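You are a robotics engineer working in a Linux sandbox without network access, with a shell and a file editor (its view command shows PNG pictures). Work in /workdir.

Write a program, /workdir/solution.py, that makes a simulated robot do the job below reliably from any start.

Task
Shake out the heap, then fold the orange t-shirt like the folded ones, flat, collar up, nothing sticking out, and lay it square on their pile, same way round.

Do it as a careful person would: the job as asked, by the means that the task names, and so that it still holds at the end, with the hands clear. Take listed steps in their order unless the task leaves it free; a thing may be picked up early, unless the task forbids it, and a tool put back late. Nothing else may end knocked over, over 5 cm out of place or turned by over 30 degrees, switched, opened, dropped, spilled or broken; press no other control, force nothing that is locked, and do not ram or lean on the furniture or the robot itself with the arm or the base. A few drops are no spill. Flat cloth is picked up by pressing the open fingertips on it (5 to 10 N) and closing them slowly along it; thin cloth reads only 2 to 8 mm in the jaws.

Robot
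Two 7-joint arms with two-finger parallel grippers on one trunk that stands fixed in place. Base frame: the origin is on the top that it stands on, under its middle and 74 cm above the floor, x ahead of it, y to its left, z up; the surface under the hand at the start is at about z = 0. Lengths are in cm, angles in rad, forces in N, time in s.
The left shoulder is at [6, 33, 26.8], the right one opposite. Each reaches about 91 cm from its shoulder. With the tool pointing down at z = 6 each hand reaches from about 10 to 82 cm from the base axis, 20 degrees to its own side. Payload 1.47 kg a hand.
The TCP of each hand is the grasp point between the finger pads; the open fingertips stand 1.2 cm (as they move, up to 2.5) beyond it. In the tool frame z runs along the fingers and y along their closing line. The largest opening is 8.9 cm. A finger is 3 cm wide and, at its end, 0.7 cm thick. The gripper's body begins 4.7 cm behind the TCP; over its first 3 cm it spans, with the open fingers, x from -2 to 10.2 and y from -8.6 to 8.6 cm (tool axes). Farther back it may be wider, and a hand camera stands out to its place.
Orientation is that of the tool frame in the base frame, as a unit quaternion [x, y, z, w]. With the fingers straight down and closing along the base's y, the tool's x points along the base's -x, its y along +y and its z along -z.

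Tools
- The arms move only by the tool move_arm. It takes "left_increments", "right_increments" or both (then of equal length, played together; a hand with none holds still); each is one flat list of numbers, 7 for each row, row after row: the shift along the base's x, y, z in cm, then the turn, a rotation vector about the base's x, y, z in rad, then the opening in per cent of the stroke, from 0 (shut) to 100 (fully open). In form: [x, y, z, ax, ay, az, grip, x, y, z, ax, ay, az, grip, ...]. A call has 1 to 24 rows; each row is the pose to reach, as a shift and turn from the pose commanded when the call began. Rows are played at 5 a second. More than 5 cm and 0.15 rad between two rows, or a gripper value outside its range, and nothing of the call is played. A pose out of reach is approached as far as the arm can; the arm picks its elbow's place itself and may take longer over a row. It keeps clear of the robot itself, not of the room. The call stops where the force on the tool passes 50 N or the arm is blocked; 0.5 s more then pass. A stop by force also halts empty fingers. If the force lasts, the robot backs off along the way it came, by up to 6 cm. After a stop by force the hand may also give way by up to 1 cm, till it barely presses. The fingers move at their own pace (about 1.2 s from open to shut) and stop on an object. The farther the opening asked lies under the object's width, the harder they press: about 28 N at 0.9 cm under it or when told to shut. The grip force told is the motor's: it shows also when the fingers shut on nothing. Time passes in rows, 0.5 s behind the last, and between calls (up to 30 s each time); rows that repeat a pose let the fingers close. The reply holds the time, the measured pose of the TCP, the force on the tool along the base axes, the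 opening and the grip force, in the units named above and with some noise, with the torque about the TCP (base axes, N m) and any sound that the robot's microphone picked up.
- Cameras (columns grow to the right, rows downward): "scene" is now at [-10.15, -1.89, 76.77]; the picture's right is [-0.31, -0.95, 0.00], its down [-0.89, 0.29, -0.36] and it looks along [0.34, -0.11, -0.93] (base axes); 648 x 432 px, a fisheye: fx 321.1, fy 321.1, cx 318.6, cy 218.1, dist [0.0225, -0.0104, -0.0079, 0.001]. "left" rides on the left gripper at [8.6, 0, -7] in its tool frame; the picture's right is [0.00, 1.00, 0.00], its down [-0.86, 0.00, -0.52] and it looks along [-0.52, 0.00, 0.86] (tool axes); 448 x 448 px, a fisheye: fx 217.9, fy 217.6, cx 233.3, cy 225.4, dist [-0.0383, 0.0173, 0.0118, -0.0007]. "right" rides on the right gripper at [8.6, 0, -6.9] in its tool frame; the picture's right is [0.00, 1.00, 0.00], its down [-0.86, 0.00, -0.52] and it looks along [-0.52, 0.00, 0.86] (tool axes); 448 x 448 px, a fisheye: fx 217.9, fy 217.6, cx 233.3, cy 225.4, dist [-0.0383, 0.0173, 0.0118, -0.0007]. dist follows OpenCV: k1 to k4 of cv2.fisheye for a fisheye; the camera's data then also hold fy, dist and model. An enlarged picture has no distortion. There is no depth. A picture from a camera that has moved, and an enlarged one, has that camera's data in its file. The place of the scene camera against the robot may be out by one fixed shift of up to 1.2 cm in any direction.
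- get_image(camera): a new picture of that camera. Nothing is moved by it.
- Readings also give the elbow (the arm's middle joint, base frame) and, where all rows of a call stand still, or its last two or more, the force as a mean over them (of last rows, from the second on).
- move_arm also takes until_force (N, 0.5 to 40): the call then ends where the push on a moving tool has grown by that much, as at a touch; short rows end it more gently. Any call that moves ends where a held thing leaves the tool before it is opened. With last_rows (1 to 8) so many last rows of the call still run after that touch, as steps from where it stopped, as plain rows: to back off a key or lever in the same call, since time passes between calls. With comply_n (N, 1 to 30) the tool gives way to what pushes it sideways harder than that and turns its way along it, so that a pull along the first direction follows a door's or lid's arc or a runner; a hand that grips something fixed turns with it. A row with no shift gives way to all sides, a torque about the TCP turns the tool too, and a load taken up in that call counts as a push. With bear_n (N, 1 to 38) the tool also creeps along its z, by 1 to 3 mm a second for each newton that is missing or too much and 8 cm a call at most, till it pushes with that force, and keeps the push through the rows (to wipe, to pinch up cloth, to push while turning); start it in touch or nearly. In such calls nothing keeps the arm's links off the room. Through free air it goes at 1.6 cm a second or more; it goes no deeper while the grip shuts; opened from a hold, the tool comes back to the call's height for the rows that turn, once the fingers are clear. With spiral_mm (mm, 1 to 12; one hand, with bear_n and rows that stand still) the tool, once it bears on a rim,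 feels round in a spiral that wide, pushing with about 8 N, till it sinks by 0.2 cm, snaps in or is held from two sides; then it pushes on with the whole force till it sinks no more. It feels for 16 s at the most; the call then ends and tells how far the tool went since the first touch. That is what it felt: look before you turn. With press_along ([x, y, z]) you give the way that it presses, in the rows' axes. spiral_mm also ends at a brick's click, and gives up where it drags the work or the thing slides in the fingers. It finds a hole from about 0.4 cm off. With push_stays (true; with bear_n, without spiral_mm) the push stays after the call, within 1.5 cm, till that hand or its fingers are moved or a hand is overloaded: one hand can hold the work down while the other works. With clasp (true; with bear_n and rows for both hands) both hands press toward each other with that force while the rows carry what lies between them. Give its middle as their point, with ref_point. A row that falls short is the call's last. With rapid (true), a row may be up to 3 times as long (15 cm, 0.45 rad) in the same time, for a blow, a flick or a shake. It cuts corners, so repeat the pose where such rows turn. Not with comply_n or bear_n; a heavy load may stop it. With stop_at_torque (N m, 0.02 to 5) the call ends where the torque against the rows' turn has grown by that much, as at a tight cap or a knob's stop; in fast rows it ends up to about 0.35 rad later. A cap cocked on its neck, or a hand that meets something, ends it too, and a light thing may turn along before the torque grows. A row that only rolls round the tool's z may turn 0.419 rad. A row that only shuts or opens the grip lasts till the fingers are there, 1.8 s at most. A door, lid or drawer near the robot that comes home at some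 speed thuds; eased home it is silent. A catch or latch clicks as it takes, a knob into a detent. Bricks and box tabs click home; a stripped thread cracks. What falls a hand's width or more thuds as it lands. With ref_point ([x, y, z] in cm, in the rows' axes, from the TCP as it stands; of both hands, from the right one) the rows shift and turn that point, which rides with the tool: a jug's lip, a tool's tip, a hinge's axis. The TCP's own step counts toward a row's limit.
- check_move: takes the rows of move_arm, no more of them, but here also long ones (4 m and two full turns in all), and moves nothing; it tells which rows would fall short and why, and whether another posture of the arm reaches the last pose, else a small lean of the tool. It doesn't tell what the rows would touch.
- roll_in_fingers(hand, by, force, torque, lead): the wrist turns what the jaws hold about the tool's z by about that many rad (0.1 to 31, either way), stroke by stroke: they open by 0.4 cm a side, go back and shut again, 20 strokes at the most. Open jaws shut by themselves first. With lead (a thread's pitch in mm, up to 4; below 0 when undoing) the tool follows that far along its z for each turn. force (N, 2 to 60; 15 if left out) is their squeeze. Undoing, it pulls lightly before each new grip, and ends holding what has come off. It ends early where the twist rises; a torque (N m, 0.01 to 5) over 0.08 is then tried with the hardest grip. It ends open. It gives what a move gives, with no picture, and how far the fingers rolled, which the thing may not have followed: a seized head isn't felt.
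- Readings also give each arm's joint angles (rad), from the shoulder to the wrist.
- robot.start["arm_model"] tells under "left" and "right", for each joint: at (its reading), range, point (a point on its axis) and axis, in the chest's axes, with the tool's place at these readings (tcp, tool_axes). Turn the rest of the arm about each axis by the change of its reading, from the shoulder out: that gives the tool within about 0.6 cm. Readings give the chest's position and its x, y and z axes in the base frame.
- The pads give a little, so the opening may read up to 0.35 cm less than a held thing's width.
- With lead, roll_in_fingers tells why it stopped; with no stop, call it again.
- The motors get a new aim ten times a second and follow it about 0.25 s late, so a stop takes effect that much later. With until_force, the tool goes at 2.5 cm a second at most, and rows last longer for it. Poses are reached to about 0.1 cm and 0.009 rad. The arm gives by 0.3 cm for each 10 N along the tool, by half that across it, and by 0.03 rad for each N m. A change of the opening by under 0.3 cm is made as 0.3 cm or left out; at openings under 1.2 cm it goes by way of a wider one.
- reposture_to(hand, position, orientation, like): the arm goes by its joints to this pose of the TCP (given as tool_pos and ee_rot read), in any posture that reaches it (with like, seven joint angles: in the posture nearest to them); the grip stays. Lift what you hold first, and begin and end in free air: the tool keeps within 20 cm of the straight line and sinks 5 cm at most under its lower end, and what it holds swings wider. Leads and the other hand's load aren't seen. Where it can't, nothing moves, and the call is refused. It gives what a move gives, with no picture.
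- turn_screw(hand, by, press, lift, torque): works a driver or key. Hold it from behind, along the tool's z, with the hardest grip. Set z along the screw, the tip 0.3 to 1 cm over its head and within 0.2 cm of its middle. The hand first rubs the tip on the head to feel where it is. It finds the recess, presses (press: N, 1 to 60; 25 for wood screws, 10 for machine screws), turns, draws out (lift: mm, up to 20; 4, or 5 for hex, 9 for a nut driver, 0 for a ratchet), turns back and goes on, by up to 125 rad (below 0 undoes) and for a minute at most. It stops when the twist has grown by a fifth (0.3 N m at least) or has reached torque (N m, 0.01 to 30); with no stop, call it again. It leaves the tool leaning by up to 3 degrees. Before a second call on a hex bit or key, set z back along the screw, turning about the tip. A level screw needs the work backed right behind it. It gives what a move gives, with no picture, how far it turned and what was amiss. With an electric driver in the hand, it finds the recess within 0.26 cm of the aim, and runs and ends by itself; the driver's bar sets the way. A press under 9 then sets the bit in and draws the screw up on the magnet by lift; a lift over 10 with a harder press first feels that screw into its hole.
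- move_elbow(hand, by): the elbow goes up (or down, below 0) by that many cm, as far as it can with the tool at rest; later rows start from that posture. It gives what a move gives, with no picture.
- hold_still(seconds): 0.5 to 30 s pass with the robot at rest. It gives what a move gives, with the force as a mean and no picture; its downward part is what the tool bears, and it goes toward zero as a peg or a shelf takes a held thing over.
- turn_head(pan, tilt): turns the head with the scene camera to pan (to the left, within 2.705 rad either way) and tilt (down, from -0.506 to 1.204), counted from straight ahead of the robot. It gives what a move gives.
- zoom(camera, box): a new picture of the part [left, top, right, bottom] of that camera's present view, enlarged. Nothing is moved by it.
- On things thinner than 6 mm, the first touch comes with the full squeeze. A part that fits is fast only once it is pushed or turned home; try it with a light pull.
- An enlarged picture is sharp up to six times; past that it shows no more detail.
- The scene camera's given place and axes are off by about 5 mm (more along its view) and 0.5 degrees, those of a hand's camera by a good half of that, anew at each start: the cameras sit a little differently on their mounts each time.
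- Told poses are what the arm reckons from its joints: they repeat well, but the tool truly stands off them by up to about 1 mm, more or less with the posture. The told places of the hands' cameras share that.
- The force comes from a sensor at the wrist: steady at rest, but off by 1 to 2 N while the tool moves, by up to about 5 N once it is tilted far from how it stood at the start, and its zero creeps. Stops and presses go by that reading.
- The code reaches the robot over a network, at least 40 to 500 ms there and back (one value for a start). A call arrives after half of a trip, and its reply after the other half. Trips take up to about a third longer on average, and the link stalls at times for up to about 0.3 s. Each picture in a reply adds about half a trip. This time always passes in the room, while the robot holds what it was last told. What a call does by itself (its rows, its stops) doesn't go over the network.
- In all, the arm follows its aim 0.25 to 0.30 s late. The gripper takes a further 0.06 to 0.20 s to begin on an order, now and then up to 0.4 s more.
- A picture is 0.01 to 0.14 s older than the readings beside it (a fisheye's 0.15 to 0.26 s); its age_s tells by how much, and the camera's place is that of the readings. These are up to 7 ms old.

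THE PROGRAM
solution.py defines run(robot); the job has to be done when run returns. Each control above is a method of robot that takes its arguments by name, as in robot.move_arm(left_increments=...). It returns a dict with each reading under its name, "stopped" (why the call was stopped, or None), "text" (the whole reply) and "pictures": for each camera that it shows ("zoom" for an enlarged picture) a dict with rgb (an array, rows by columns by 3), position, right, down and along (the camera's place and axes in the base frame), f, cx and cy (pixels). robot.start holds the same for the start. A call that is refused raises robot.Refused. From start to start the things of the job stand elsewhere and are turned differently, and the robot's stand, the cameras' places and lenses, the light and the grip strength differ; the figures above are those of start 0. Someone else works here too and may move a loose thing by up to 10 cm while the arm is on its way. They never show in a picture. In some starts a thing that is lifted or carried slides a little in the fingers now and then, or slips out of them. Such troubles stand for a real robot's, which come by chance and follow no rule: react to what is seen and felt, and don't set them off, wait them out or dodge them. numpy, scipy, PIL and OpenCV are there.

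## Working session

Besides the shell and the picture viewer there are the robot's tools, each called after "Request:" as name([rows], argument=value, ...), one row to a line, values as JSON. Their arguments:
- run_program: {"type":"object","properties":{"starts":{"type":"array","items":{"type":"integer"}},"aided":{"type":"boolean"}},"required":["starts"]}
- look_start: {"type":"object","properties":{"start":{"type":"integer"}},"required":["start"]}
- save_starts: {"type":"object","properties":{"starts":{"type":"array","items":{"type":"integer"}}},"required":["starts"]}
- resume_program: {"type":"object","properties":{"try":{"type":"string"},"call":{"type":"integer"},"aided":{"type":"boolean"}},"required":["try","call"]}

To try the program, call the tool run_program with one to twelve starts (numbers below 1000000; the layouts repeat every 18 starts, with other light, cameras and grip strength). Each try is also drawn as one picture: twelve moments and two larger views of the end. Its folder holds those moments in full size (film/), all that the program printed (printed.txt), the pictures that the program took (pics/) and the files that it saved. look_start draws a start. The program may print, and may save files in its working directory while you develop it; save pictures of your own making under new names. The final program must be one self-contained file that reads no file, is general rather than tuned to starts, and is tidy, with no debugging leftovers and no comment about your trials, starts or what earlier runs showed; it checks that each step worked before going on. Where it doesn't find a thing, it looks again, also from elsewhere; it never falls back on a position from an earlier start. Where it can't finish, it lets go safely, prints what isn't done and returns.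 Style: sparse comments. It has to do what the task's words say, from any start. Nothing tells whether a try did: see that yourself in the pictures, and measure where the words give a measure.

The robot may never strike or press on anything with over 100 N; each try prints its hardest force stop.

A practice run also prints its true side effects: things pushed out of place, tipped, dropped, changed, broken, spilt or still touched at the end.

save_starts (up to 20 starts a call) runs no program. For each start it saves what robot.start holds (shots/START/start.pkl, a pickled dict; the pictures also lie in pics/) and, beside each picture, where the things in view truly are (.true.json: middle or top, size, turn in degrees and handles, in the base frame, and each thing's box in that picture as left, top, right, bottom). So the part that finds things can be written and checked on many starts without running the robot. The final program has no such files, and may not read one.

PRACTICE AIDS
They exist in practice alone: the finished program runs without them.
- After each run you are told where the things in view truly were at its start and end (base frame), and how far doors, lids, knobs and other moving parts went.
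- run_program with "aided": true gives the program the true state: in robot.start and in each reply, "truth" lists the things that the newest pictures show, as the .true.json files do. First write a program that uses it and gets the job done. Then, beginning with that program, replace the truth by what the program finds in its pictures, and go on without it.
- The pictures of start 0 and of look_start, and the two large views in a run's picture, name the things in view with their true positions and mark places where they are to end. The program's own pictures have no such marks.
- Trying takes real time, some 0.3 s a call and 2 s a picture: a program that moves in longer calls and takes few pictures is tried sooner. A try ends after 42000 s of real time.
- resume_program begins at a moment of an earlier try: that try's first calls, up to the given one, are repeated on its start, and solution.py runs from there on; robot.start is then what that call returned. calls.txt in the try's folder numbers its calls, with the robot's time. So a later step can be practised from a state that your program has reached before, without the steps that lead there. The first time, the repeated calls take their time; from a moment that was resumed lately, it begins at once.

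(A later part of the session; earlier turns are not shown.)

```bash
cd /workdir; for d in runs/014_* runs/015_* runs/018_*; do echo "$d $(grep -h '^P ' $d/log.txt | cut -c1-80)"; grep -h "^packet\|^on pile\|^depth\|^end" $d/log.txt | sed -E "s/^end.*'top_z': ([0-9.]+).*'top_z'.*/   top_z \1/" | cut -c1-150; done 2>/dev/null | head -190
```

```text
runs/014_start200 P {'limit': 5200}
packet [53.1 -3.1] 3.08 [21.6 24.3] bulge 1.1 dent 0.6 spot [0.4 3.4] D 15.6
packet [42.4 -7.5] -0.39 [21.5 24.6] bulge 0.4 dent 0.6 spot [0.1 5.5] D 17.8
on pile [ 0.4 -0.4] -0.06 beyond [0.5 0.5]
packet [44.1 39.6] -0.33 [20.6 22.8] bulge 0.9 dent 0.5 spot [0.7 4.5] D 15.9
end [{'name': 'orange t-shirt', 'centre': [43.8, 39.5, 5.5], 'corners': [[50.1, 26.4, 6.4], [57.1, 45.4, 5.4], [36.1, 52.6, 5.5], [30.5, 33.0, 7.1]], 
runs/014_start201 P {'limit': 5200}
runs/014_start203 P {'depth': 6.2, 'limit': 5200}
packet [49.9 -0.7] -3.13 [20.5 24.2] bulge 1.3 dent 0.4 spot [-0.3  3.3] D 15.4
packet [42.6 -6.5] -0.05 [20.2 24.1] bulge 0.5 dent 0.5 spot [-0.   5.5] D 17.5
on pile [0.2 0.1] -0.01 beyond [0.7 0.2]
packet [48.3 39.6] -0.0 [19.6 22.6] bulge 1.0 dent 0.4 spot [-0.4  4.3] D 15.6
end [{'name': 'orange t-shirt', 'centre': [47.9, 40.0, 5.5], 'corners': [[37.0, 31.1, 7.5], [58.8, 30.0, 5.6], [58.7, 50.4, 5.0], [36.8, 48.6, 6.3]], 
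runs/014_start205 P {'release': ((0, 0, 18), (-0.8, 0.2, 36), (-1.6, 0.4, 55), (-2.6, 0.6, 75), (-
packet [52.6  1.8] -3.01 [21.2 24.6] bulge 1.3 dent 0.5 spot [0.1 3.4] D 15.7
packet [43.2 -4.6] -0.06 [20.7 24.5] bulge 0.5 dent 0.6 spot [0.1 5.1] D 17.3
on pile [-0.   0.1] -0.02 beyond [0.2 0.1]
packet [45.9 39.2] 0.11 [20.9 22.9] bulge 1.0 dent 0.3 spot [-0.   3.7] D 15.1
end [{'name': 'orange t-shirt', 'centre': [45.8, 39.1, 5.4], 'corners': [[36.2, 27.9, 6.4], [57.5, 30.2, 4.5], [55.6, 50.5, 4.4], [33.3, 46.7, 6.3]], 
runs/014_start206 P {'release': ((0, 0, 18), (-0.8, 0.2, 36), (-1.6, 0.4, 55), (-2.6, 0.6, 75), (-
packet [48.4 -3.3] -3.21 [20.9 24.3] bulge 0.9 dent 0.4 spot [-0.1  1.8] D 14.0
packet [42.7 -6.9] -0.19 [20.6 25.7] bulge 1.0 dent 0.7 spot [-0.3  4. ] D 16.9
on pile [1.9 1.2] 1.74 beyond [3.2 1.8]
packet [43.8 37.3] 1.68 [23.3 21.7] bulge 8.4 dent 1.6 spot [2.2 1.8] D 12.6
runs/014_start207 P {'release': ((0, 0, 18), (-0.8, 0.2, 36), (-1.6, 0.4, 55), (-2.6, 0.6, 75), (-
packet [49.3 -1.5] -3.13 [20.7 23.7] bulge 1.4 dent 0.4 spot [-0.5  3.7] D 15.6
packet [43.2 -8.6] -0.43 [20.4 24.5] bulge 0.5 dent 0.5 spot [-0.6  5.9] D 18.1
on pile [-0.3  0.6] -0.03 beyond [0.5 0.8]
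packet [47.4 39.3] -0.36 [20.  22.4] bulge 0.8 dent 0.5 spot [-0.1  4.4] D 15.6
end [{'name': 'orange t-shirt', 'centre': [46.9, 39.0, 5.5], 'corners': [[52.8, 25.7, 6.7], [60.7, 44.3, 4.7], [40.8, 52.1, 4.7], [33.7, 33.3, 7.7]], 
runs/014_start209 P {'release': ((0, 0, 18), (-0.8, 0.2, 36), (-1.6, 0.4, 55), (-7, 0.5, 55), (-7,
packet [52.5 -2.2] 3.12 [21.4 24. ] bulge 0.7 dent 0.8 spot [0.5 2.9] D 14.9
packet [44.4 -7.3] -0.18 [21.  24.8] bulge 0.9 dent 0.9 spot [-0.1  4.5] D 16.9
on pile [-0.2  0.3] 0.01 beyond [0.2 0.6]
packet [48.  37.2] -0.05 [20.9 23.3] bulge 0.9 dent 0.3 spot [-0.   3.2] D 14.8
end [{'name': 'orange t-shirt', 'centre': [48.4, 37.3, 5.4], 'corners': [[59.1, 26.5, 5.1], [59.6, 46.8, 5.3], [36.6, 47.4, 5.6], [36.2, 28.4, 6.6]], 
runs/014_start210 P {'release': ((0, 0, 18), (-0.8, 0.2, 36), (-1.6, 0.4, 55), (-7, 0.5, 55), (-7,
packet [51.7  0.8] 3.12 [21.8 24.5] bulge 1.0 dent 0.6 spot [0.1 2.7] D 14.9
packet [43.8 -6.8] -0.17 [21.3 25.9] bulge 0.9 dent 0.9 spot [-0.   4.4] D 17.3
on pile [0.6 0.3] -0.02 beyond [1.2 0.5]
packet [47.  36.7] -0.07 [21.7 23.3] bulge 1.3 dent 0.7 spot [-0.4  2.4] D 14.0
end [{'name': 'orange t-shirt', 'centre': [47.5, 36.7, 5.4], 'corners': [[57.4, 25.6, 4.9], [59.0, 46.1, 6.0], [35.5, 47.0, 6.3], [34.6, 28.1, 5.9]], 
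runs/014_start211 P {'release': ((0, 0, 18), (-0.8, 0.2, 36), (-1.6, 0.4, 55), (-7, 0.5, 55), (-7,
packet [51.5 -2.5] -3.18 [21.  24.7] bulge 0.7 dent 0.7 spot [-0.1  3.4] D 15.8
packet [44.6 -8. ] -0.18 [20.6 25.5] bulge 1.0 dent 0.6 spot [-0.1  4.5] D 17.3
on pile [-0.5  0.2] -0.01 beyond [0.9 0.3]
packet [47.  40.6] -0.17 [21.2 22.6] bulge 0.8 dent 0.7 spot [-0.3  2.8] D 14.2
end [{'name': 'orange t-shirt', 'centre': [47.4, 40.4, 5.4], 'corners': [[56.3, 28.6, 5.4], [59.5, 48.6, 6.6], [37.3, 52.6, 5.6], [34.5, 33.6, 6.1]], 
runs/014_start212 P {'release': ((0, 0, 50), (0, 3.5, 50)), 'limit': 5200}
packet [48.4  2.1] -2.97 [21.5 24.8] bulge 1.4 dent 0.7 spot [-0.6  2.9] D 15.3
packet [42.7 -9.1] -0.28 [20.8 24.9] bulge 1.2 dent 0.8 spot [-0.4  5.2] D 17.7
on pile [-0.5  0.3] -0.04 beyond [0.5 0.4]
packet [45.5 40.3] -0.33 [20.8 22.7] bulge 1.0 dent 0.6 spot [-0.1  3.4] D 14.8
end [{'name': 'orange t-shirt', 'centre': [45.5, 40.1, 5.4], 'corners': [[52.5, 26.6, 6.0], [59.1, 45.9, 4.6], [37.1, 51.6, 6.4], [31.7, 35.5, 6.4]], 
runs/014_start213 P {'release': ((0, 0, 50), (0, 3.5, 50)), 'limit': 5200}
packet [52.3 -0.3] -3.16 [21.9 24. ] bulge 1.1 dent 0.8 spot [1.1 1.7] D 13.6
packet [43. -6.] 0.04 [21.4 25.8] bulge 1.8 dent 0.9 spot [0.8 4.4] D 17.3
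on pile [0.2 0.3] -0.02 beyond [0.7 0.4]
packet [47.3 37.5] 0.07 [21.8 23. ] bulge 0.6 dent 0.8 spot [0.4 2.3] D 13.8
end [{'name': 'orange t-shirt', 'centre': [47.7, 37.9, 5.5], 'corners': [[37.5, 25.4, 5.8], [59.2, 29.0, 6.5], [57.4, 49.2, 6.3], [35.5, 46.5, 6.1]], 
runs/014_start214 P {'depth': 5.8, 'limit': 5200}
packet [45.3 -4. ] 2.98 [20.9 24.1] bulge 1.3 dent 0.5 spot [0.6 3.4] D 15.4
packet [43.6 -6.7] -0.22 [20.6 24.1] bulge 0.5 dent 0.6 spot [0.  4.9] D 16.9
on pile [-1.4 -1.9] 1.63 beyond [3.4 2.4]
packet [41.4 43.3] -4.67 [24.6 21.9] bulge 1.7 dent 1.4 spot [-0.4  2.5] D 13.5
runs/015_start198 P {'half': 1, 'again': 1, 'limit': 10000}
packet [45.3  0.2] -3.09 [21.3 24.2] bulge 1.1 dent 1.0 spot [-0.6  3.1] D 15.2
packet [44.4 -8.2] -0.29 [21.3 24.3] bulge 0.5 dent 0.8 spot [-0.4  4.3] D 16.5
depth 7.0
on pile [-0.7  0.6] -0.04 beyond [0.9 1. ]
packet [46.3 38.6] -0.29 [21. 22.] bulge 1.5 dent 0.5 spot [-0.4  3. ] D 14.0
end [{'name': 'orange t-shirt', 'centre': [46.3, 38.5, 5.5], 'corners': [[52.8, 25.5, 5.5], [59.4, 44.8, 4.6], [38.0, 51.1, 5.9], [34.4, 31.2, 5.0]], 
runs/015_start215 P {'half': 1, 'again': 1, 'limit': 10000}
packet [52.1 -3.6] -3.1 [21.1 24.4] bulge 1.4 dent 0.4 spot [-0.1  2.3] D 14.5
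packet [42.5 -6.2] -0.08 [20.9 26.3] bulge 0.5 dent 1.1 spot [0.2 4.8] D 17.9
depth 7.3
on pile [-0.3  0.3] 0.01 beyond [0.6 0.5]
packet [46.1 33.3] 0.02 [20.1 23.2] bulge 0.8 dent 0.4 spot [-0.1  3.1] D 14.7
end [{'name': 'orange t-shirt', 'centre': [46.1, 33.8, 5.3], 'corners': [[34.7, 24.2, 6.8], [57.6, 23.7, 5.5], [57.1, 44.1, 5.3], [34.3, 42.3, 5.3]], 
runs/015_start217 P {'half': 1, 'limit': 10000}
packet [48.2  0.4] -3.12 [23.6 22.7] bulge 1.2 dent 0.9 spot [-2.5  2.4] D 13.7
packet [43.5 -7. ] -0.27 [23.1 23.8] bulge 0.6 dent 1.4 spot [-2.5  4.9] D 16.7
depth 5.2
on pile [-0.5 -0.4] 0.06 beyond [1.4 0.5]
packet [42.9 40.4] -0.04 [22.4 23. ] bulge 1.2 dent 0.9 spot [-1.9  3.4] D 14.9
end [{'name': 'orange t-shirt', 'centre': [43.5, 40.4, 5.4], 'corners': [[53.0, 30.0, 4.8], [54.1, 51.2, 5.7], [32.1, 50.5, 7.8], [32.5, 32.1, 5.2]], 
runs/015_start218 P {'half': 2, 'again': 1, 'limit': 10000}
packet [52.7 -2.6] 3.08 [20.7 24.3] bulge 0.5 dent 0.6 spot [0.  3.1] D 15.3
packet [42.4 -9.1] -0.33 [20.3 24.8] bulge 0.4 dent 0.7 spot [-0.2  5.2] D 17.6
depth 5.5
on pile [-0.2  0.2] 0.0 beyond [0.2 0.3]
packet [44.5 39.8] -0.28 [20.3 22.5] bulge 0.9 dent 0.4 spot [0.  3.4] D 14.6
end [{'name': 'orange t-shirt', 'centre': [44.4, 40.1, 5.4], 'corners': [[51.8, 27.1, 5.2], [57.6, 46.8, 5.5], [36.0, 52.1, 6.4], [31.8, 32.8, 5.0]], 
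runs/015_start219 P {'half': 2, 'again': 1, 'limit': 10000}
packet [51.6 -1. ] -3.13 [21.3 25.3] bulge 0.6 dent 0.6 spot [0.1 3.6] D 16.2
packet [42.9 -7.8] -0.33 [21.1 24.5] bulge 0.6 dent 0.8 spot [-0.2  5.2] D 17.4
depth 5.2
on pile [-0.5 -0. ] -0.01 beyond [0.6 0.4]
packet [46.5 39.4] -0.22 [20.6 23.5] bulge 0.8 dent 0.4 spot [-0.3  3.8] D 15.5
end [{'name': 'orange t-shirt', 'centre': [47.1, 39.6, 5.3], 'corners': [[55.8, 27.5, 6.2], [60.1, 47.3, 6.7], [37.4, 51.1, 6.3], [34.0, 31.7, 6.2]], 
packet [29.1 -3.9] 0.04 [21.7 23.8] bulge 0.4 dent 0.3 spot [-0.5  5.6] D 17.6
runs/015_start220 P {'half': 1, 'limit': 10000}
packet [22.9 -4.3] 0.04 [21.1 24.2] bulge 0.2 dent 0.2 spot [-0.4  5. ] D 17.1
packet [22.8 -4.3] 0.03 [21.1 24.1] bulge 0.2 dent 0.2 spot [-0.4  5. ] D 17.0
packet [39.7 -5.3] -0.23 [20.9 24.7] bulge 0.3 dent 0.3 spot [-0.5  5.2] D 17.6
depth 5.3
runs/015_start222 P {'half': 1, 'limit': 10000}
runs/015_start226 P {'half': 1, 'limit': 10000}
runs/015_start235 P {'half': 2, 'limit': 10000}
packet [26.2 -1.6] 0.02 [25.  23.2] bulge 2.6 dent 1.5 spot [1.  4.1] D 15.7
runs/015_start238 P {'half': 2, 'limit': 10000}
packet [23.5 -1.8] 0.02 [21.2 25.8] bulge 0.9 dent 0.6 spot [-1.2  8.2] D 21.1
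packet [38.4 -3.9] -0.24 [20.8 26.6] bulge 1.0 dent 0.5 spot [-1.   9.2] D 22.5
depth 5.2
runs/015_start240 P {'half': 2, 'limit': 10000}
packet [48.   0.1] -3.05 [22.  23.3] bulge 2.4 dent 0.9 spot [-2.8  2.5] D 14.2
runs/015_start244 P {'half': 2, 'limit': 10000}
packet [27.2 -4.6] -0.02 [21.  24.6] bulge 0.2 dent 0.4 spot [0.4 4.6] D 16.9
packet [41.4 -5.9] -0.25 [20.7 25.2] bulge 0.2 dent 0.4 spot [-0.1  5.6] D 18.2
depth 5.6
on pile [-0.1  0.1] 0.02 beyond [0.5 0.3]
packet [39.7 34.9] -0.07 [19.6 22.4] bulge 0.8 dent 0.5 spot [0.  3.5] D 14.7
end [{'name': 'orange t-shirt', 'centre': [39.5, 35.3, 5.4], 'corners': [[49.0, 24.2, 5.2], [50.7, 44.5, 6.1], [29.5, 45.0, 7.3], [27.9, 26.5, 4.3]], 
runs/018_start253 P {}
packet [46.5 -1.6] -3.14 [21.6 23.4] bulge 1.0 dent 0.6 spot [-0.2  3.7] D 15.4
packet [43.7 -7.4] -0.29 [21.  24.5] bulge 0.7 dent 0.5 spot [-0.5  5.6] D 17.8
depth 6.6
on pile [-0.2 -0.3] 0.04 beyond [0.5 0.4]
packet [42.9 39.8] -0.06 [21.2 22.7] bulge 0.6 dent 0.5 spot [-0.3  4.8] D 16.2
end [{'name': 'orange t-shirt', 'centre': [43.0, 39.9, 5.5], 'corners': [[52.8, 28.6, 6.5], [54.3, 49.7, 5.4], [32.9, 50.2, 8.6], [30.8, 31.1, 4.8]], 
runs/018_start256 P {}
runs/018_start258 P {}
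packet [50.   0.1] -3.09 [22.4 22.9] bulge 1.0 dent 0.6 spot [-0.1  4.4] D 15.9
packet [42.6 -6.1] -0.1 [21.5 25.1] bulge 0.9 dent 0.6 spot [0.1 6.1] D 18.7
depth 6.9
on pile [-0.   0.4] -0.03 beyond [0.6 1. ]
packet [47.3 29.2] -0.02 [21.7 21.4] bulge 0.8 dent 0.3 spot [0.  4.5] D 15.1
end [{'name': 'orange t-shirt', 'centre': [47.0, 29.2, 5.5], 'corners': [[56.7, 18.5, 5.9], [58.1, 39.7, 5.9], [37.6, 40.3, 6.9], [36.0, 19.9, 4.8]], 
runs/018_start262 P {}
packet [22.3  0.5] -0.06 [22.2 23.9] bulge 0.8 dent 0.7 spot [1.  5.4] D 17.4
packet [42.5 -3.7] -0.21 [22.  25.4] bulge 0.7 dent 0.9 spot [0.3 6. ] D 18.7
depth 7.3
on pile [-0.5 -0.3] 0.03 beyond [0.8 0.6]
packet [38.8 35.9] -0.05 [21.4 22.3] bulge 0.7 dent 0.5 spot [0.9 5.5] D 16.6
end [{'name': 'orange t-shirt', 'centre': [39.5, 35.6, 5.6], 'corners': [[48.6, 24.9, 6.7], [48.9, 46.2, 6.5], [28.8, 45.8, 5.4], [30.3, 26.2, 6.6]], 
runs/018_start271 P {}
packet [46.8 -0.4] -3.1 [22.3 23.2] bulge 1.5 dent 0.7 spot [-1.3  3.1] D 14.7
packet [43.3 -6.8] -0.23 [22.3 24.1] bulge 0.4 dent 0.6 spot [-1.6  4.8] D 16.8
depth 6.7
on pile [-1.5  0.1] 0.03 beyond [2.2 0.6]
packet [43.4 41.5] -0.08 [22.2 21.9] bulge 1.4 dent 0.3 spot [-1.6  3.2] D 14.2
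end [{'name': 'orange t-shirt', 'centre': [43.1, 41.1, 5.5], 'corners': [[52.5, 28.8, 5.5], [54.6, 51.2, 4.6], [32.7, 52.4, 6.3], [33.2, 31.3, 4.9]], 
runs/018_start274 P {}
packet [24.4 -0.6] 0.08 [22.5 24. ] bulge 0.4 dent 0.5 spot [1.  4.7] D 16.7
packet [24.5 -0.6] 0.08 [22.5 24. ] bulge 0.4 dent 0.5 spot [1.  4.7] D 16.7
packet [41.1 -2.3] -0.19 [22.2 24.8] bulge 0.5 dent 0.4 spot [0.7 5.6] D 18.0
depth 6.0
on pile [-0.7 -0.3] 0.03 beyond [1.3 0.4]
packet [37.4 44.6] -0.01 [21.6 23. ] bulge 1.1 dent 0.7 spot [1.1 4.3] D 15.8
end [{'name': 'orange t-shirt', 'centre': [37.5, 44.5, 5.5], 'corners': [[46.9, 32.4, 6.0], [48.5, 55.3, 5.5], [27.3, 55.3, 7.4], [26.7, 35.5, 6.5]], 
runs/018_start276 P {}
packet [50.7  0.4] -3.07 [23.5 23.2] bulge 2.4 dent 1.0 spot [-1.6  3.4] D 15.0
packet [50.1 -0.4] -3.09 [21.2 23.2] bulge 2.0 dent 1.0 spot [-1.6  3.3] D 14.9
packet [44.8 -6.6] -0.07 [20.8 23.4] bulge 0.5 dent 0.4 spot [-1.8  4.6] D 16.3
depth 5.9
on pile [-0.1 -0.8] 0.05 beyond [0.2 1. ]
packet [46.4 29.2] 0.05 [20.8 23.3] bulge 1.1 dent 0.5 spot [-1.5  4.3] D 15.9
end [{'name': 'orange t-shirt', 'centre': [46.8, 29.3, 5.6], 'corners': [[36.2, 21.2, 7.5], [57.6, 19.5, 5.4], [56.6, 39.3, 6.3], [35.0, 38.2, 7.2]], 
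runs/018_start280 P {}
packet [23.4  0.5] -0.11 [22.2 23.3] bulge 0.3 dent 0.4 spot [1.2 5. ] D 16.6
packet [23.3  0.5] -0.1 [22.1 23.4] bulge 0.3 dent 0.4 spot [1.2 5. ] D 16.7
packet [43.7 -2.6] -0.32 [21.8 24.4] bulge 0.3 dent 0.5 spot [1.2 5.4] D 17.6
depth 7.3
on pile [-0.4 -0.2] -0.02 beyond [1.4 0.4]
packet [39.3 35.7] -0.1 [22.5 22.6] bulge 0.8 dent 0.6 spot [1.3 4.9] D 16.2
end [{'name': 'orange t-shirt', 'centre': [39.9, 35.5, 5.5], 'corners': [[48.7, 23.2, 5.5], [50.6, 45.6, 4.3], [30.2, 45.7, 6.5], [28.8, 25.9, 6.8]], 
runs/018_start289 P {}
packet [48.3  0.1] -3.12 [21.5 23.6] bulge 0.6 dent 0.8 spot [-1.5  2.1] D 13.9
packet [43.8 -6.7] -0.25 [21.4 25. ] bulge 0.8 dent 1.0 spot [-1.5  4.4] D 16.9
depth 7.3
on pile [-0.6  0.7] -0.0 beyond [0.7 0.8]
packet [44.1 40.3] -0.09 [20.8 22.8] bulge 0.7 dent 0.5 spot [-1.5  2.7] D 14.1
end [{'name': 'orange t-shirt', 'centre': [44.0, 40.3, 5.4], 'corners': [[53.9, 28.6, 6.0], [55.7, 49.5, 6.1], [33.6, 51.3, 4.5], [32.5, 32.3, 6.0]], 
runs/018_start292 P {}
runs/018_start294 P {}
runs/018_start298 P {}
packet [21.8  1.9] 0.19 [22.4 23.1] bulge 1.1 dent 0.5 spot [-0.6  4.2] D 15.8
packet [21.8  1.9] 0.19 [22.4 23.2] bulge 1.1 dent 0.5 spot [-0.5  4.2] D 15.8
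packet [43.2  1.5] -0.31 [22.1 23.9] bulge 1.3 dent 0.6 spot [-0.4  4.9] D 16.9
depth 6.4
```

```bash
cd /workdir; python3 dev/fin2.py 18 253,258,262,271,274,276,280,289 500; ls runs/018_start253 runs/018_start253/film
```

```text
253 centre [-0.4  0.2] corners [[10.4, 10.6], [-10.8, 11.0], [-10.2, -10.4], [9.0, -11.5]] neck [  0.8 -11.6] top 8.8 0.27
258 centre [-0.1  0.3] corners [[11.1, 9.4], [-10.0, 11.9], [-11.7, -8.5], [8.6, -11.2]] neck [-2.9 -7.3] top 8.7 0.26
262 centre [-0.7  0.3] corners [[9.5, 9.9], [-11.8, 9.1], [-10.3, -11.0], [9.2, -8.4]] neck [  1.3 -10.8] top 9.2 0.26
271 centre [-1.6  0.2] corners [[10.2, 10.2], [-12.3, 11.2], [-12.4, -10.8], [8.7, -9.2]] neck [ -4.8 -10.1] top 8.3 0.27
274 centre [-0.9  0.3] corners [[11.0, 9.9], [-11.9, 11.1], [-11.5, -10.1], [8.3, -10.4]] neck [ -3.4 -11.6] top 8.3 0.27
276 centre [-0.2  0.1] corners [[7.3, -10.9], [10.2, 10.4], [-9.7, 10.4], [-9.7, -11.2]] neck [ -1.9 -12.6] top 8.9 0.26
280 centre [-0.6  0.7] corners [[11.2, 10.1], [-11.3, 10.8], [-10.3, -9.6], [9.5, -9.9]] neck [ -1.3 -10.9] top 8.5 0.27
289 centre [-0.9  1.2] corners [[10.3, 11.7], [-10.7, 12.4], [-11.3, -9.8], [7.7, -9.9]] neck [ -3.7 -10.1] top 7.7 0.27
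runs/018_start253:
calls.txt
film
film.png
log.txt
look01.png
look02.png
look03.png
look04.png
look05.png
look06.png
look07.png
look08.png
look09.png
look10.png
look11.png
pics
printed.txt
solution.py

runs/018_start253/film:
00_0s.png
01_13s.png
02_35s.png
03_55s.png
04_74s.png
05_92s.png
06_111s.png
07_134s.png
08_162s.png
09_196s.png
10_231s.png
11_259s.png
```

View /workdir/pics/m.png

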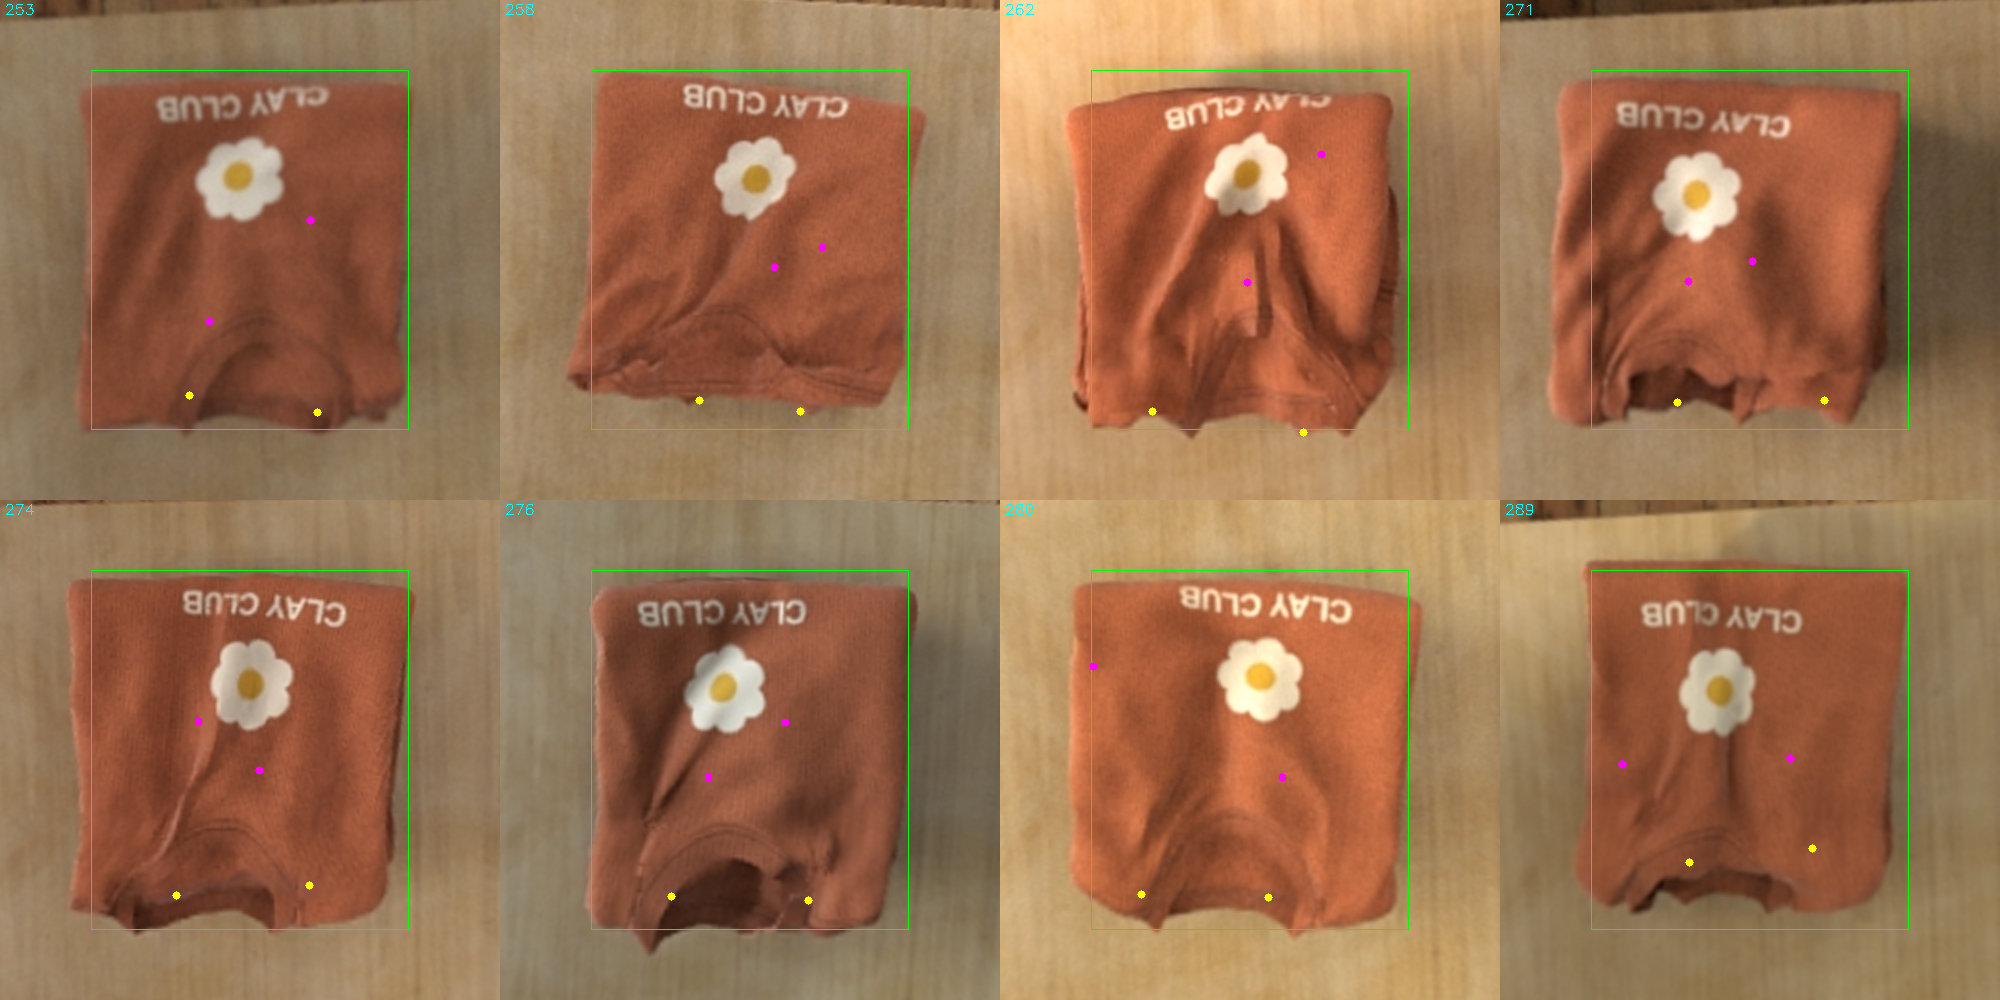

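```bash
cd /workdir; for f in dev/work_r11.py dev/work_r12.py dev/work_r13.py; do echo "== $f"; awk '/def carry/,/# Shaking/' $f | head -60; done; for r in 011 012 013 014 015; do for d in runs/${r}_*; do echo "$d $(grep -h '^P ' $d/log.txt | cut -c1-140) $(grep -h '^end' $d/log.txt | grep -o "'top_z': [0-9.]*" | head -1)"; done; done
```

```text
== dev/work_r11.py
== dev/work_r12.py
    def carry(self, k, z0, goal, z1):
        """Hangs the folded shirt from the corners of its open end and lays it down elsewhere, fold first."""
        A, grip, depth = self.arms, 60, P.get("depth", 3.5)
        across, drop = k.size[0] / 2 - 2.4, k.size[1] - 1 - depth
        points = {h: k.at(-SIDE[h] * across, depth - k.size[1] / 2 - grip * STROKE / 2) for h in HANDS}
        like = {"left": 1.6 * PI, "right": 0.7 * PI}
        grasps = {h: (p, A.yaw_for(h, p, k.v, like[h]), vec(k.v * 0.3 * (h == "right"), 0)) for h, p in points.items()}
        at = self.pinch(grasps, grip, z0)
        across = np.linalg.norm((at["left"] - at["right"])[:2]) / 2

        def pose(h, f, b, z, tilt):
            _, yaw, lean = grasps[h]
            turn, tilt = wrap(f.turn - k.turn), tilt * (1 if f.o[1] > 15 else 0.6)
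            yaw, lean = split(Rot.from_rotvec(vec(f.u * tilt, 0)) * Rot.from_rotvec(UP * turn) * down(yaw, lean), yaw + turn)
            p = vec(f.at(-SIDE[h] * across, b), z + 0.45 * (h == "right"))
            return p, yaw, None, A.lean_for(h, [p, p - vec(4 * f.v, 0)], f.u, lean)

        b0, high = k.of((at["left"] + at["right"])[:2] / 2)[1], self.height + drop + 4
        steps = [(b0 + 3, z0 + 8, 0), (b0 + 14, z0 + drop, 0.7), (b0 + 17, high + 1, 1.0)]
        self.move({h: [pose(h, k, *step) for step in steps] for h in HANDS}, step=4.2)
        end = depth - LENGTH / 4 + P.get("end", -0.5)
        start = end + drop + P.get("over", 1.5)
        self.move({h: [pose(h, goal, start, high - 1, 1.0)] for h in HANDS}, step=3.5, hold=2)
        steps = [(start - 4, z1 + drop - 2, 0.9), (end + 6, z1 + 7, 0.45), (end + 2, z1 + 3, 0.3), (end, z1 + 1.8, 0.25)]
        self.move({h: [pose(h, goal, *step) for step in steps] for h in HANDS}, step=3, hold=1)
        self.let_go({h: -goal.v * (depth + 0.5) for h in HANDS})

    # Shaking out
== dev/work_r13.py
    def carry(self, k):
        """Hangs the folded shirt from the corners of its open end and lays it on the pile, fold first."""
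        A, pile = self.arms, self.pile
        depth = P.get("depth", 4) + np.clip(k.spot[1] + k.size[1] / 2 - COLLAR_TO_DAISY, 0, 2.5)
        grip, across, drop = (depth + 1.5) / STROKE, k.size[0] / 2 - 2.4, k.size[1] - 1 - depth
        points = {h: k.at(-SIDE[h] * across, depth - k.size[1] / 2 - grip * STROKE / 2) for h in HANDS}
        like = {"left": 1.6 * PI, "right": 0.7 * PI}
        grasps = {h: (p, A.yaw_for(h, p, k.v, like[h]), vec(k.v * 0.3 * (h == "right"), 0)) for h, p in points.items()}
        at = self.pinch(grasps, grip)
        across = np.linalg.norm((at["left"] - at["right"])[:2]) / 2

        def pose(h, f, b, z, tilt):
            _, yaw, lean = grasps[h]
            turn = wrap(f.turn - k.turn)
            yaw, lean = split(Rot.from_rotvec(vec(f.u * tilt, 0)) * Rot.from_rotvec(UP * turn) * down(yaw, lean), yaw + turn)
            p = vec(f.at(-SIDE[h] * across, b), z + 0.45 * (h == "right" and z < self.height + 4))
            return p, yaw, None, A.lean_for(h, [p, p - vec(4 * f.v, 0)], f.u, lean)

        b0, high = k.of((at["left"] + at["right"])[:2] / 2)[1], self.height + drop + 4
        steps = [(b0 + 3, 8.5, 0), (b0 + 14, drop, 0.4), (b0 + 17, high + 1, 0.6)]
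        self.move({h: [pose(h, k, *step) for step in steps] for h in HANDS}, step=4.2)
        end = depth - LENGTH / 4 + P.get("end", -0.5)
        start = end + drop + P.get("over", 1.5)
        self.move({h: [pose(h, pile, start, high - 1, 1.0)] for h in HANDS}, step=3.5, hold=2)
        self.laid = True
        steps = [(start - 4, drop - 2, 0.9), (end + 6, 7, 0.45), (end + 2, 3, 0.3), (end, 1.8, 0.25)]
        self.move({h: [pose(h, pile, b, self.height + z, tilt) for b, z, tilt in steps] for h in HANDS}, step=3, hold=1)
        self.let_go({h: -pile.v * (depth + 0.5) for h in HANDS})

    # Shaking out
runs/011_start54 P {} 'top_z': 4.4
runs/011_start55 P {} 'top_z': 3.0
runs/011_start56 P {'depth': 4, 'tow_lift': 1.5} 'top_z': 8.0
runs/011_start57 P {'radius': 19, 'z_end': 1.2, 'sweep': 2.5} 'top_z': 8.3
runs/011_start58 P {} 'top_z': 3.9
runs/011_start59 P {'half_grip': 55, 'depth': 2.2, 'over': 3.5} 'top_z': 5.1
runs/011_start60 P {} 'top_z': 4.4
runs/011_start61 P {'first': True, 'toward': False, 'limit': 5200} 'top_z': 4.8
runs/011_start63 P {'first': True, 'toward': True, 'limit': 5200} 'top_z': 3.7
runs/011_start64 P {} 'top_z': 3.3
runs/011_start70 P {'tow_depth': 4, 'over': 1.5} 'top_z': 7.5
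runs/011_start73 P {} 'top_z': 3.0
runs/012_start19 P {} 
runs/012_start22 P {} 
runs/012_start24 P {'two': 0.01} 
runs/012_start72 P {'undo': 1, 'again': 1} 
runs/012_start80 P {'hang': [True, False, False, True], 'limit': 7500} 
runs/012_start81 P {'two': 0.1, 'again': 1, 'radius': 19} 'top_z': 7.8
runs/012_start82 P {'two': 0.1} 
runs/012_start86 P {'snap': 1, 'again': 1} 'top_z': 7.9
runs/012_start87 P {'undo': 1, 'two': 0.1, 'depth': 3, 'tow_depth': 3} 
runs/012_start88 P {'hang': [False, True, True, False], 'dip': 0, 'lay_z': 0.7, 'lay_sweep': 4.5, 'two': 0.1, 'limit': 7500} 
runs/012_start89 P {'two': 0.01, 'again': 1} 
runs/012_start91 P {'dip': 0} 
runs/013_start105 P {'again': 1, 'limit': 11000} 'top_z': 7.6
runs/013_start107 P {'again': 1, 'limit': 11000} 
runs/013_start108 P {'again': 1, 'limit': 11000, 'crease': 24.3, 'side_z': 0.9} 'top_z': 7.5
runs/013_start109 P {'limit': 11500} 'top_z': 8.4
runs/013_start112 P {'limit': 11500} 
runs/013_start113 P {'again': 1, 'limit': 11000, 'tow_sweep': 0, 'half_z': 1.6} 'top_z': 7.2
runs/013_start114 P {'limit': 11500} 
runs/013_start115 P {'again': 1, 'limit': 11000, 'depth': 3.5, 'crease': 23.4} 
runs/013_start118 P {'limit': 11500, 'force': [1]} 
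runs/013_start120 P {'force': [1, 1], 'limit': 11000, 'tow_sweep': 3.5, 'tow_depth': 4} 'top_z': 7.9
runs/013_start127 P {'limit': 11500, 'force': [1]} 'top_z': 9.2
runs/013_start130 P {'limit': 11500, 'force': [1]} 
runs/014_start200 P {'limit': 5200} 'top_z': 8.0
runs/014_start201 P {'limit': 5200} 
runs/014_start203 P {'depth': 6.2, 'limit': 5200} 'top_z': 8.3
runs/014_start205 P {'release': ((0, 0, 18), (-0.8, 0.2, 36), (-1.6, 0.4, 55), (-2.6, 0.6, 75), (-3.4, 0.8, 90), (-3.4, 3.5, 90)), 'limit': 5200} 'top_z': 7.5
runs/014_start206 P {'release': ((0, 0, 18), (-0.8, 0.2, 36), (-1.6, 0.4, 55), (-2.6, 0.6, 75), (-3.4, 0.8, 90), (-3.4, 3.5, 90)), 'limit': 5200} 
runs/014_start207 P {'release': ((0, 0, 18), (-0.8, 0.2, 36), (-1.6, 0.4, 55), (-2.6, 0.6, 75), (-3.4, 0.8, 90), (-3.4, 3.5, 90)), 'depth': 6.2, 'limit': 5200 'top_z': 7.9
runs/014_start209 P {'release': ((0, 0, 18), (-0.8, 0.2, 36), (-1.6, 0.4, 55), (-7, 0.5, 55), (-7, 3.5, 55)), 'limit': 5200} 'top_z': 7.4
runs/014_start210 P {'release': ((0, 0, 18), (-0.8, 0.2, 36), (-1.6, 0.4, 55), (-7, 0.5, 55), (-7, 3.5, 55)), 'limit': 5200} 'top_z': 8.2
runs/014_start211 P {'release': ((0, 0, 18), (-0.8, 0.2, 36), (-1.6, 0.4, 55), (-7, 0.5, 55), (-7, 3.5, 55)), 'depth': 6.2, 'limit': 5200} 'top_z': 7.9
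runs/014_start212 P {'release': ((0, 0, 50), (0, 3.5, 50)), 'limit': 5200} 'top_z': 7.7
runs/014_start213 P {'release': ((0, 0, 50), (0, 3.5, 50)), 'limit': 5200} 'top_z': 9.7
runs/014_start214 P {'depth': 5.8, 'limit': 5200} 
runs/015_start198 P {'half': 1, 'again': 1, 'limit': 10000} 'top_z': 8.1
runs/015_start215 P {'half': 1, 'again': 1, 'limit': 10000} 'top_z': 7.4
runs/015_start217 P {'half': 1, 'limit': 10000} 'top_z': 8.5
runs/015_start218 P {'half': 2, 'again': 1, 'limit': 10000} 'top_z': 7.7
runs/015_start219 P {'half': 2, 'again': 1, 'limit': 10000} 'top_z': 7.4
runs/015_start220 P {'half': 1, 'limit': 10000} 
runs/015_start222 P {'half': 1, 'limit': 10000} 
runs/015_start226 P {'half': 1, 'limit': 10000} 
runs/015_start235 P {'half': 2, 'limit': 10000} 
runs/015_start238 P {'half': 2, 'limit': 10000} 
runs/015_start240 P {'half': 2, 'limit': 10000} 
runs/015_start244 P {'half': 2, 'limit': 10000} 'top_z': 8.1
```

```bash
cd /workdir; grep -h "^end" runs/018_start253/log.txt | head -1; echo; for d in runs/014_* runs/015_* runs/018_*; do grep -h '^end' $d/log.txt | head -1 | python3 -c "
import sys,ast
for l in sys.stdin:
    t=ast.literal_eval(l[4:]); print('$d', {k:v for k,v in t[0].items() if k not in ('name','corners','own_corners','centre','box','picture_box')})
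"; done; grep -h "^pile" runs/018_*/log.txt | cut -c1-120
```

```text
end [{'name': 'orange t-shirt', 'centre': [43.0, 39.9, 5.5], 'corners': [[52.8, 28.6, 6.5], [54.3, 49.7, 5.4], [32.9, 50.2, 8.6], [30.8, 31.1, 4.8]], 'top_z': 8.8, 'own_corners': [[31.5, 35.5, 5.1], [33.1, 44.1, 4.7], [38.1, 42.5, 4.8], [44.6, 35.3, 5.5]], 'lies_open': 0.27, 'neck': [31.2, 39.3, 4.9]}, {'name': 'folded orange t-shirt', 'centre': [42.8, 39.5, 3.1], 'size': [21.5, 24.4, 2.1], 'yaw': 87.0, 'tilt': 0, 'foot_top_z': [2.1, 4.1]}, {'name': 'folded orange t-shirt', 'centre': [42.0, 40.6, 1.0], 'size': [21.5, 24.4, 2.1], 'yaw': 84.0, 'tilt': 0, 'foot_top_z': [-0.2, 2.2]}]

runs/014_start200 {'top_z': 8.0, 'lies_open': 0.27, 'neck': [32.5, 42.0, 4.7]}
runs/014_start203 {'top_z': 8.3, 'lies_open': 0.26, 'neck': [36.4, 39.6, 4.3]}
runs/014_start205 {'top_z': 7.5, 'lies_open': 0.27, 'neck': [33.8, 37.0, 4.3]}
runs/014_start207 {'top_z': 7.9, 'lies_open': 0.26, 'neck': [36.7, 42.5, 5.0]}
runs/014_start209 {'top_z': 7.4, 'lies_open': 0.28, 'neck': [35.9, 37.5, 4.2]}
runs/014_start210 {'top_z': 8.2, 'lies_open': 0.28, 'neck': [35.6, 38.0, 4.3]}
runs/014_start211 {'top_z': 7.9, 'lies_open': 0.27, 'neck': [36.5, 42.6, 4.3]}
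runs/014_start212 {'top_z': 7.7, 'lies_open': 0.27, 'neck': [34.4, 43.9, 4.3]}
runs/014_start213 {'top_z': 9.7, 'lies_open': 0.28, 'neck': [36.2, 36.7, 4.3]}
runs/015_start198 {'top_z': 8.1, 'lies_open': 0.26, 'neck': [35.8, 42.6, 4.3]}
runs/015_start215 {'top_z': 7.4, 'lies_open': 0.27, 'neck': [34.4, 32.9, 4.3]}
runs/015_start217 {'top_z': 8.5, 'lies_open': 0.28, 'neck': [31.0, 43.1, 4.4]}
runs/015_start218 {'top_z': 7.7, 'lies_open': 0.27, 'neck': [33.2, 43.4, 4.3]}
runs/015_start219 {'top_z': 7.4, 'lies_open': 0.28, 'neck': [34.8, 42.2, 4.2]}
runs/015_start244 {'top_z': 8.1, 'lies_open': 0.25, 'neck': [28.7, 36.6, 4.4]}
runs/018_start253 {'top_z': 8.8, 'lies_open': 0.27, 'neck': [31.2, 39.3, 4.9]}
runs/018_start258 {'top_z': 8.7, 'lies_open': 0.26, 'neck': [39.3, 31.6, 6.4]}
runs/018_start262 {'top_z': 9.2, 'lies_open': 0.26, 'neck': [28.3, 34.2, 5.7]}
runs/018_start271 {'top_z': 8.3, 'lies_open': 0.27, 'neck': [33.0, 44.8, 4.6]}
runs/018_start274 {'top_z': 8.3, 'lies_open': 0.27, 'neck': [25.7, 47.2, 4.7]}
runs/018_start276 {'top_z': 8.9, 'lies_open': 0.26, 'neck': [34.0, 30.3, 4.6]}
runs/018_start280 {'top_z': 8.5, 'lies_open': 0.27, 'neck': [28.4, 36.8, 4.6]}
runs/018_start289 {'top_z': 7.7, 'lies_open': 0.27, 'neck': [32.9, 43.7, 4.3]}
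runs/018_start298 {'top_z': 8.8, 'lies_open': 0.26, 'neck': [29.9, 38.6, 4.3]}
pile [43.17161779 39.59164753] 84.22907471804189 [20.50004632 22.77864869] 4.337278393061326 shift [ 0.54792858 -0.23919
pile [37.27955829 44.02326447] 86.49874600528892 [20.49020859 22.84747115] 3.747520295372757 shift [ 0.24599347 -0.27472
pile [46.89673388 29.19190482] 90.11288010598804 [20.40059243 22.63911747] 3.598793064850061 shift [-0.24164969  0.33703
pile [39.10865095 35.37184101] 85.39441019459942 [20.79989235 22.87548782] 3.5473743042065546 shift [-0.81668483 -0.9838
pile [43.11996171 40.07270362] 83.85761835819676 [20.75837702 22.86409101] 3.962894889674301 shift [ 0.3468894  -0.22482
pile [37.66964978 43.86712844] 87.26386026374483 [20.5629186  22.71144058] 3.9376308358981698 shift [-0.02413283 -0.2014
pile [47.20674967 29.09431766] 89.87285549577943 [20.58798671 22.78466534] 4.22392675758577 shift [ 0.45139177 -0.402557
pile [39.39372708 35.2863236 ] 85.04112370764456 [20.62631685 22.94285318] 3.6551815907736485 shift [-0.85053516  0.2654
pile [43.26557303 39.79763144] 84.95708047011316 [20.48136847 22.84428611] 3.953403493793055 shift [ 0.67120866 -0.10435
pile [37.57828674 44.08678124] 86.30406794141342 [20.60883633 22.81567866] 3.7252712485794013 shift [0.84323594 0.992856
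pile [46.9629579  29.02511111] 90.27781369790091 [20.8273185  22.81808713] 3.208128934601854 shift [-2.23180772 -2.13309
pile [39.5892072  35.07216644] 84.69812986246902 [20.5976678  22.91348031] 3.6985687548129453 shift [0.35404469 0.335379
```

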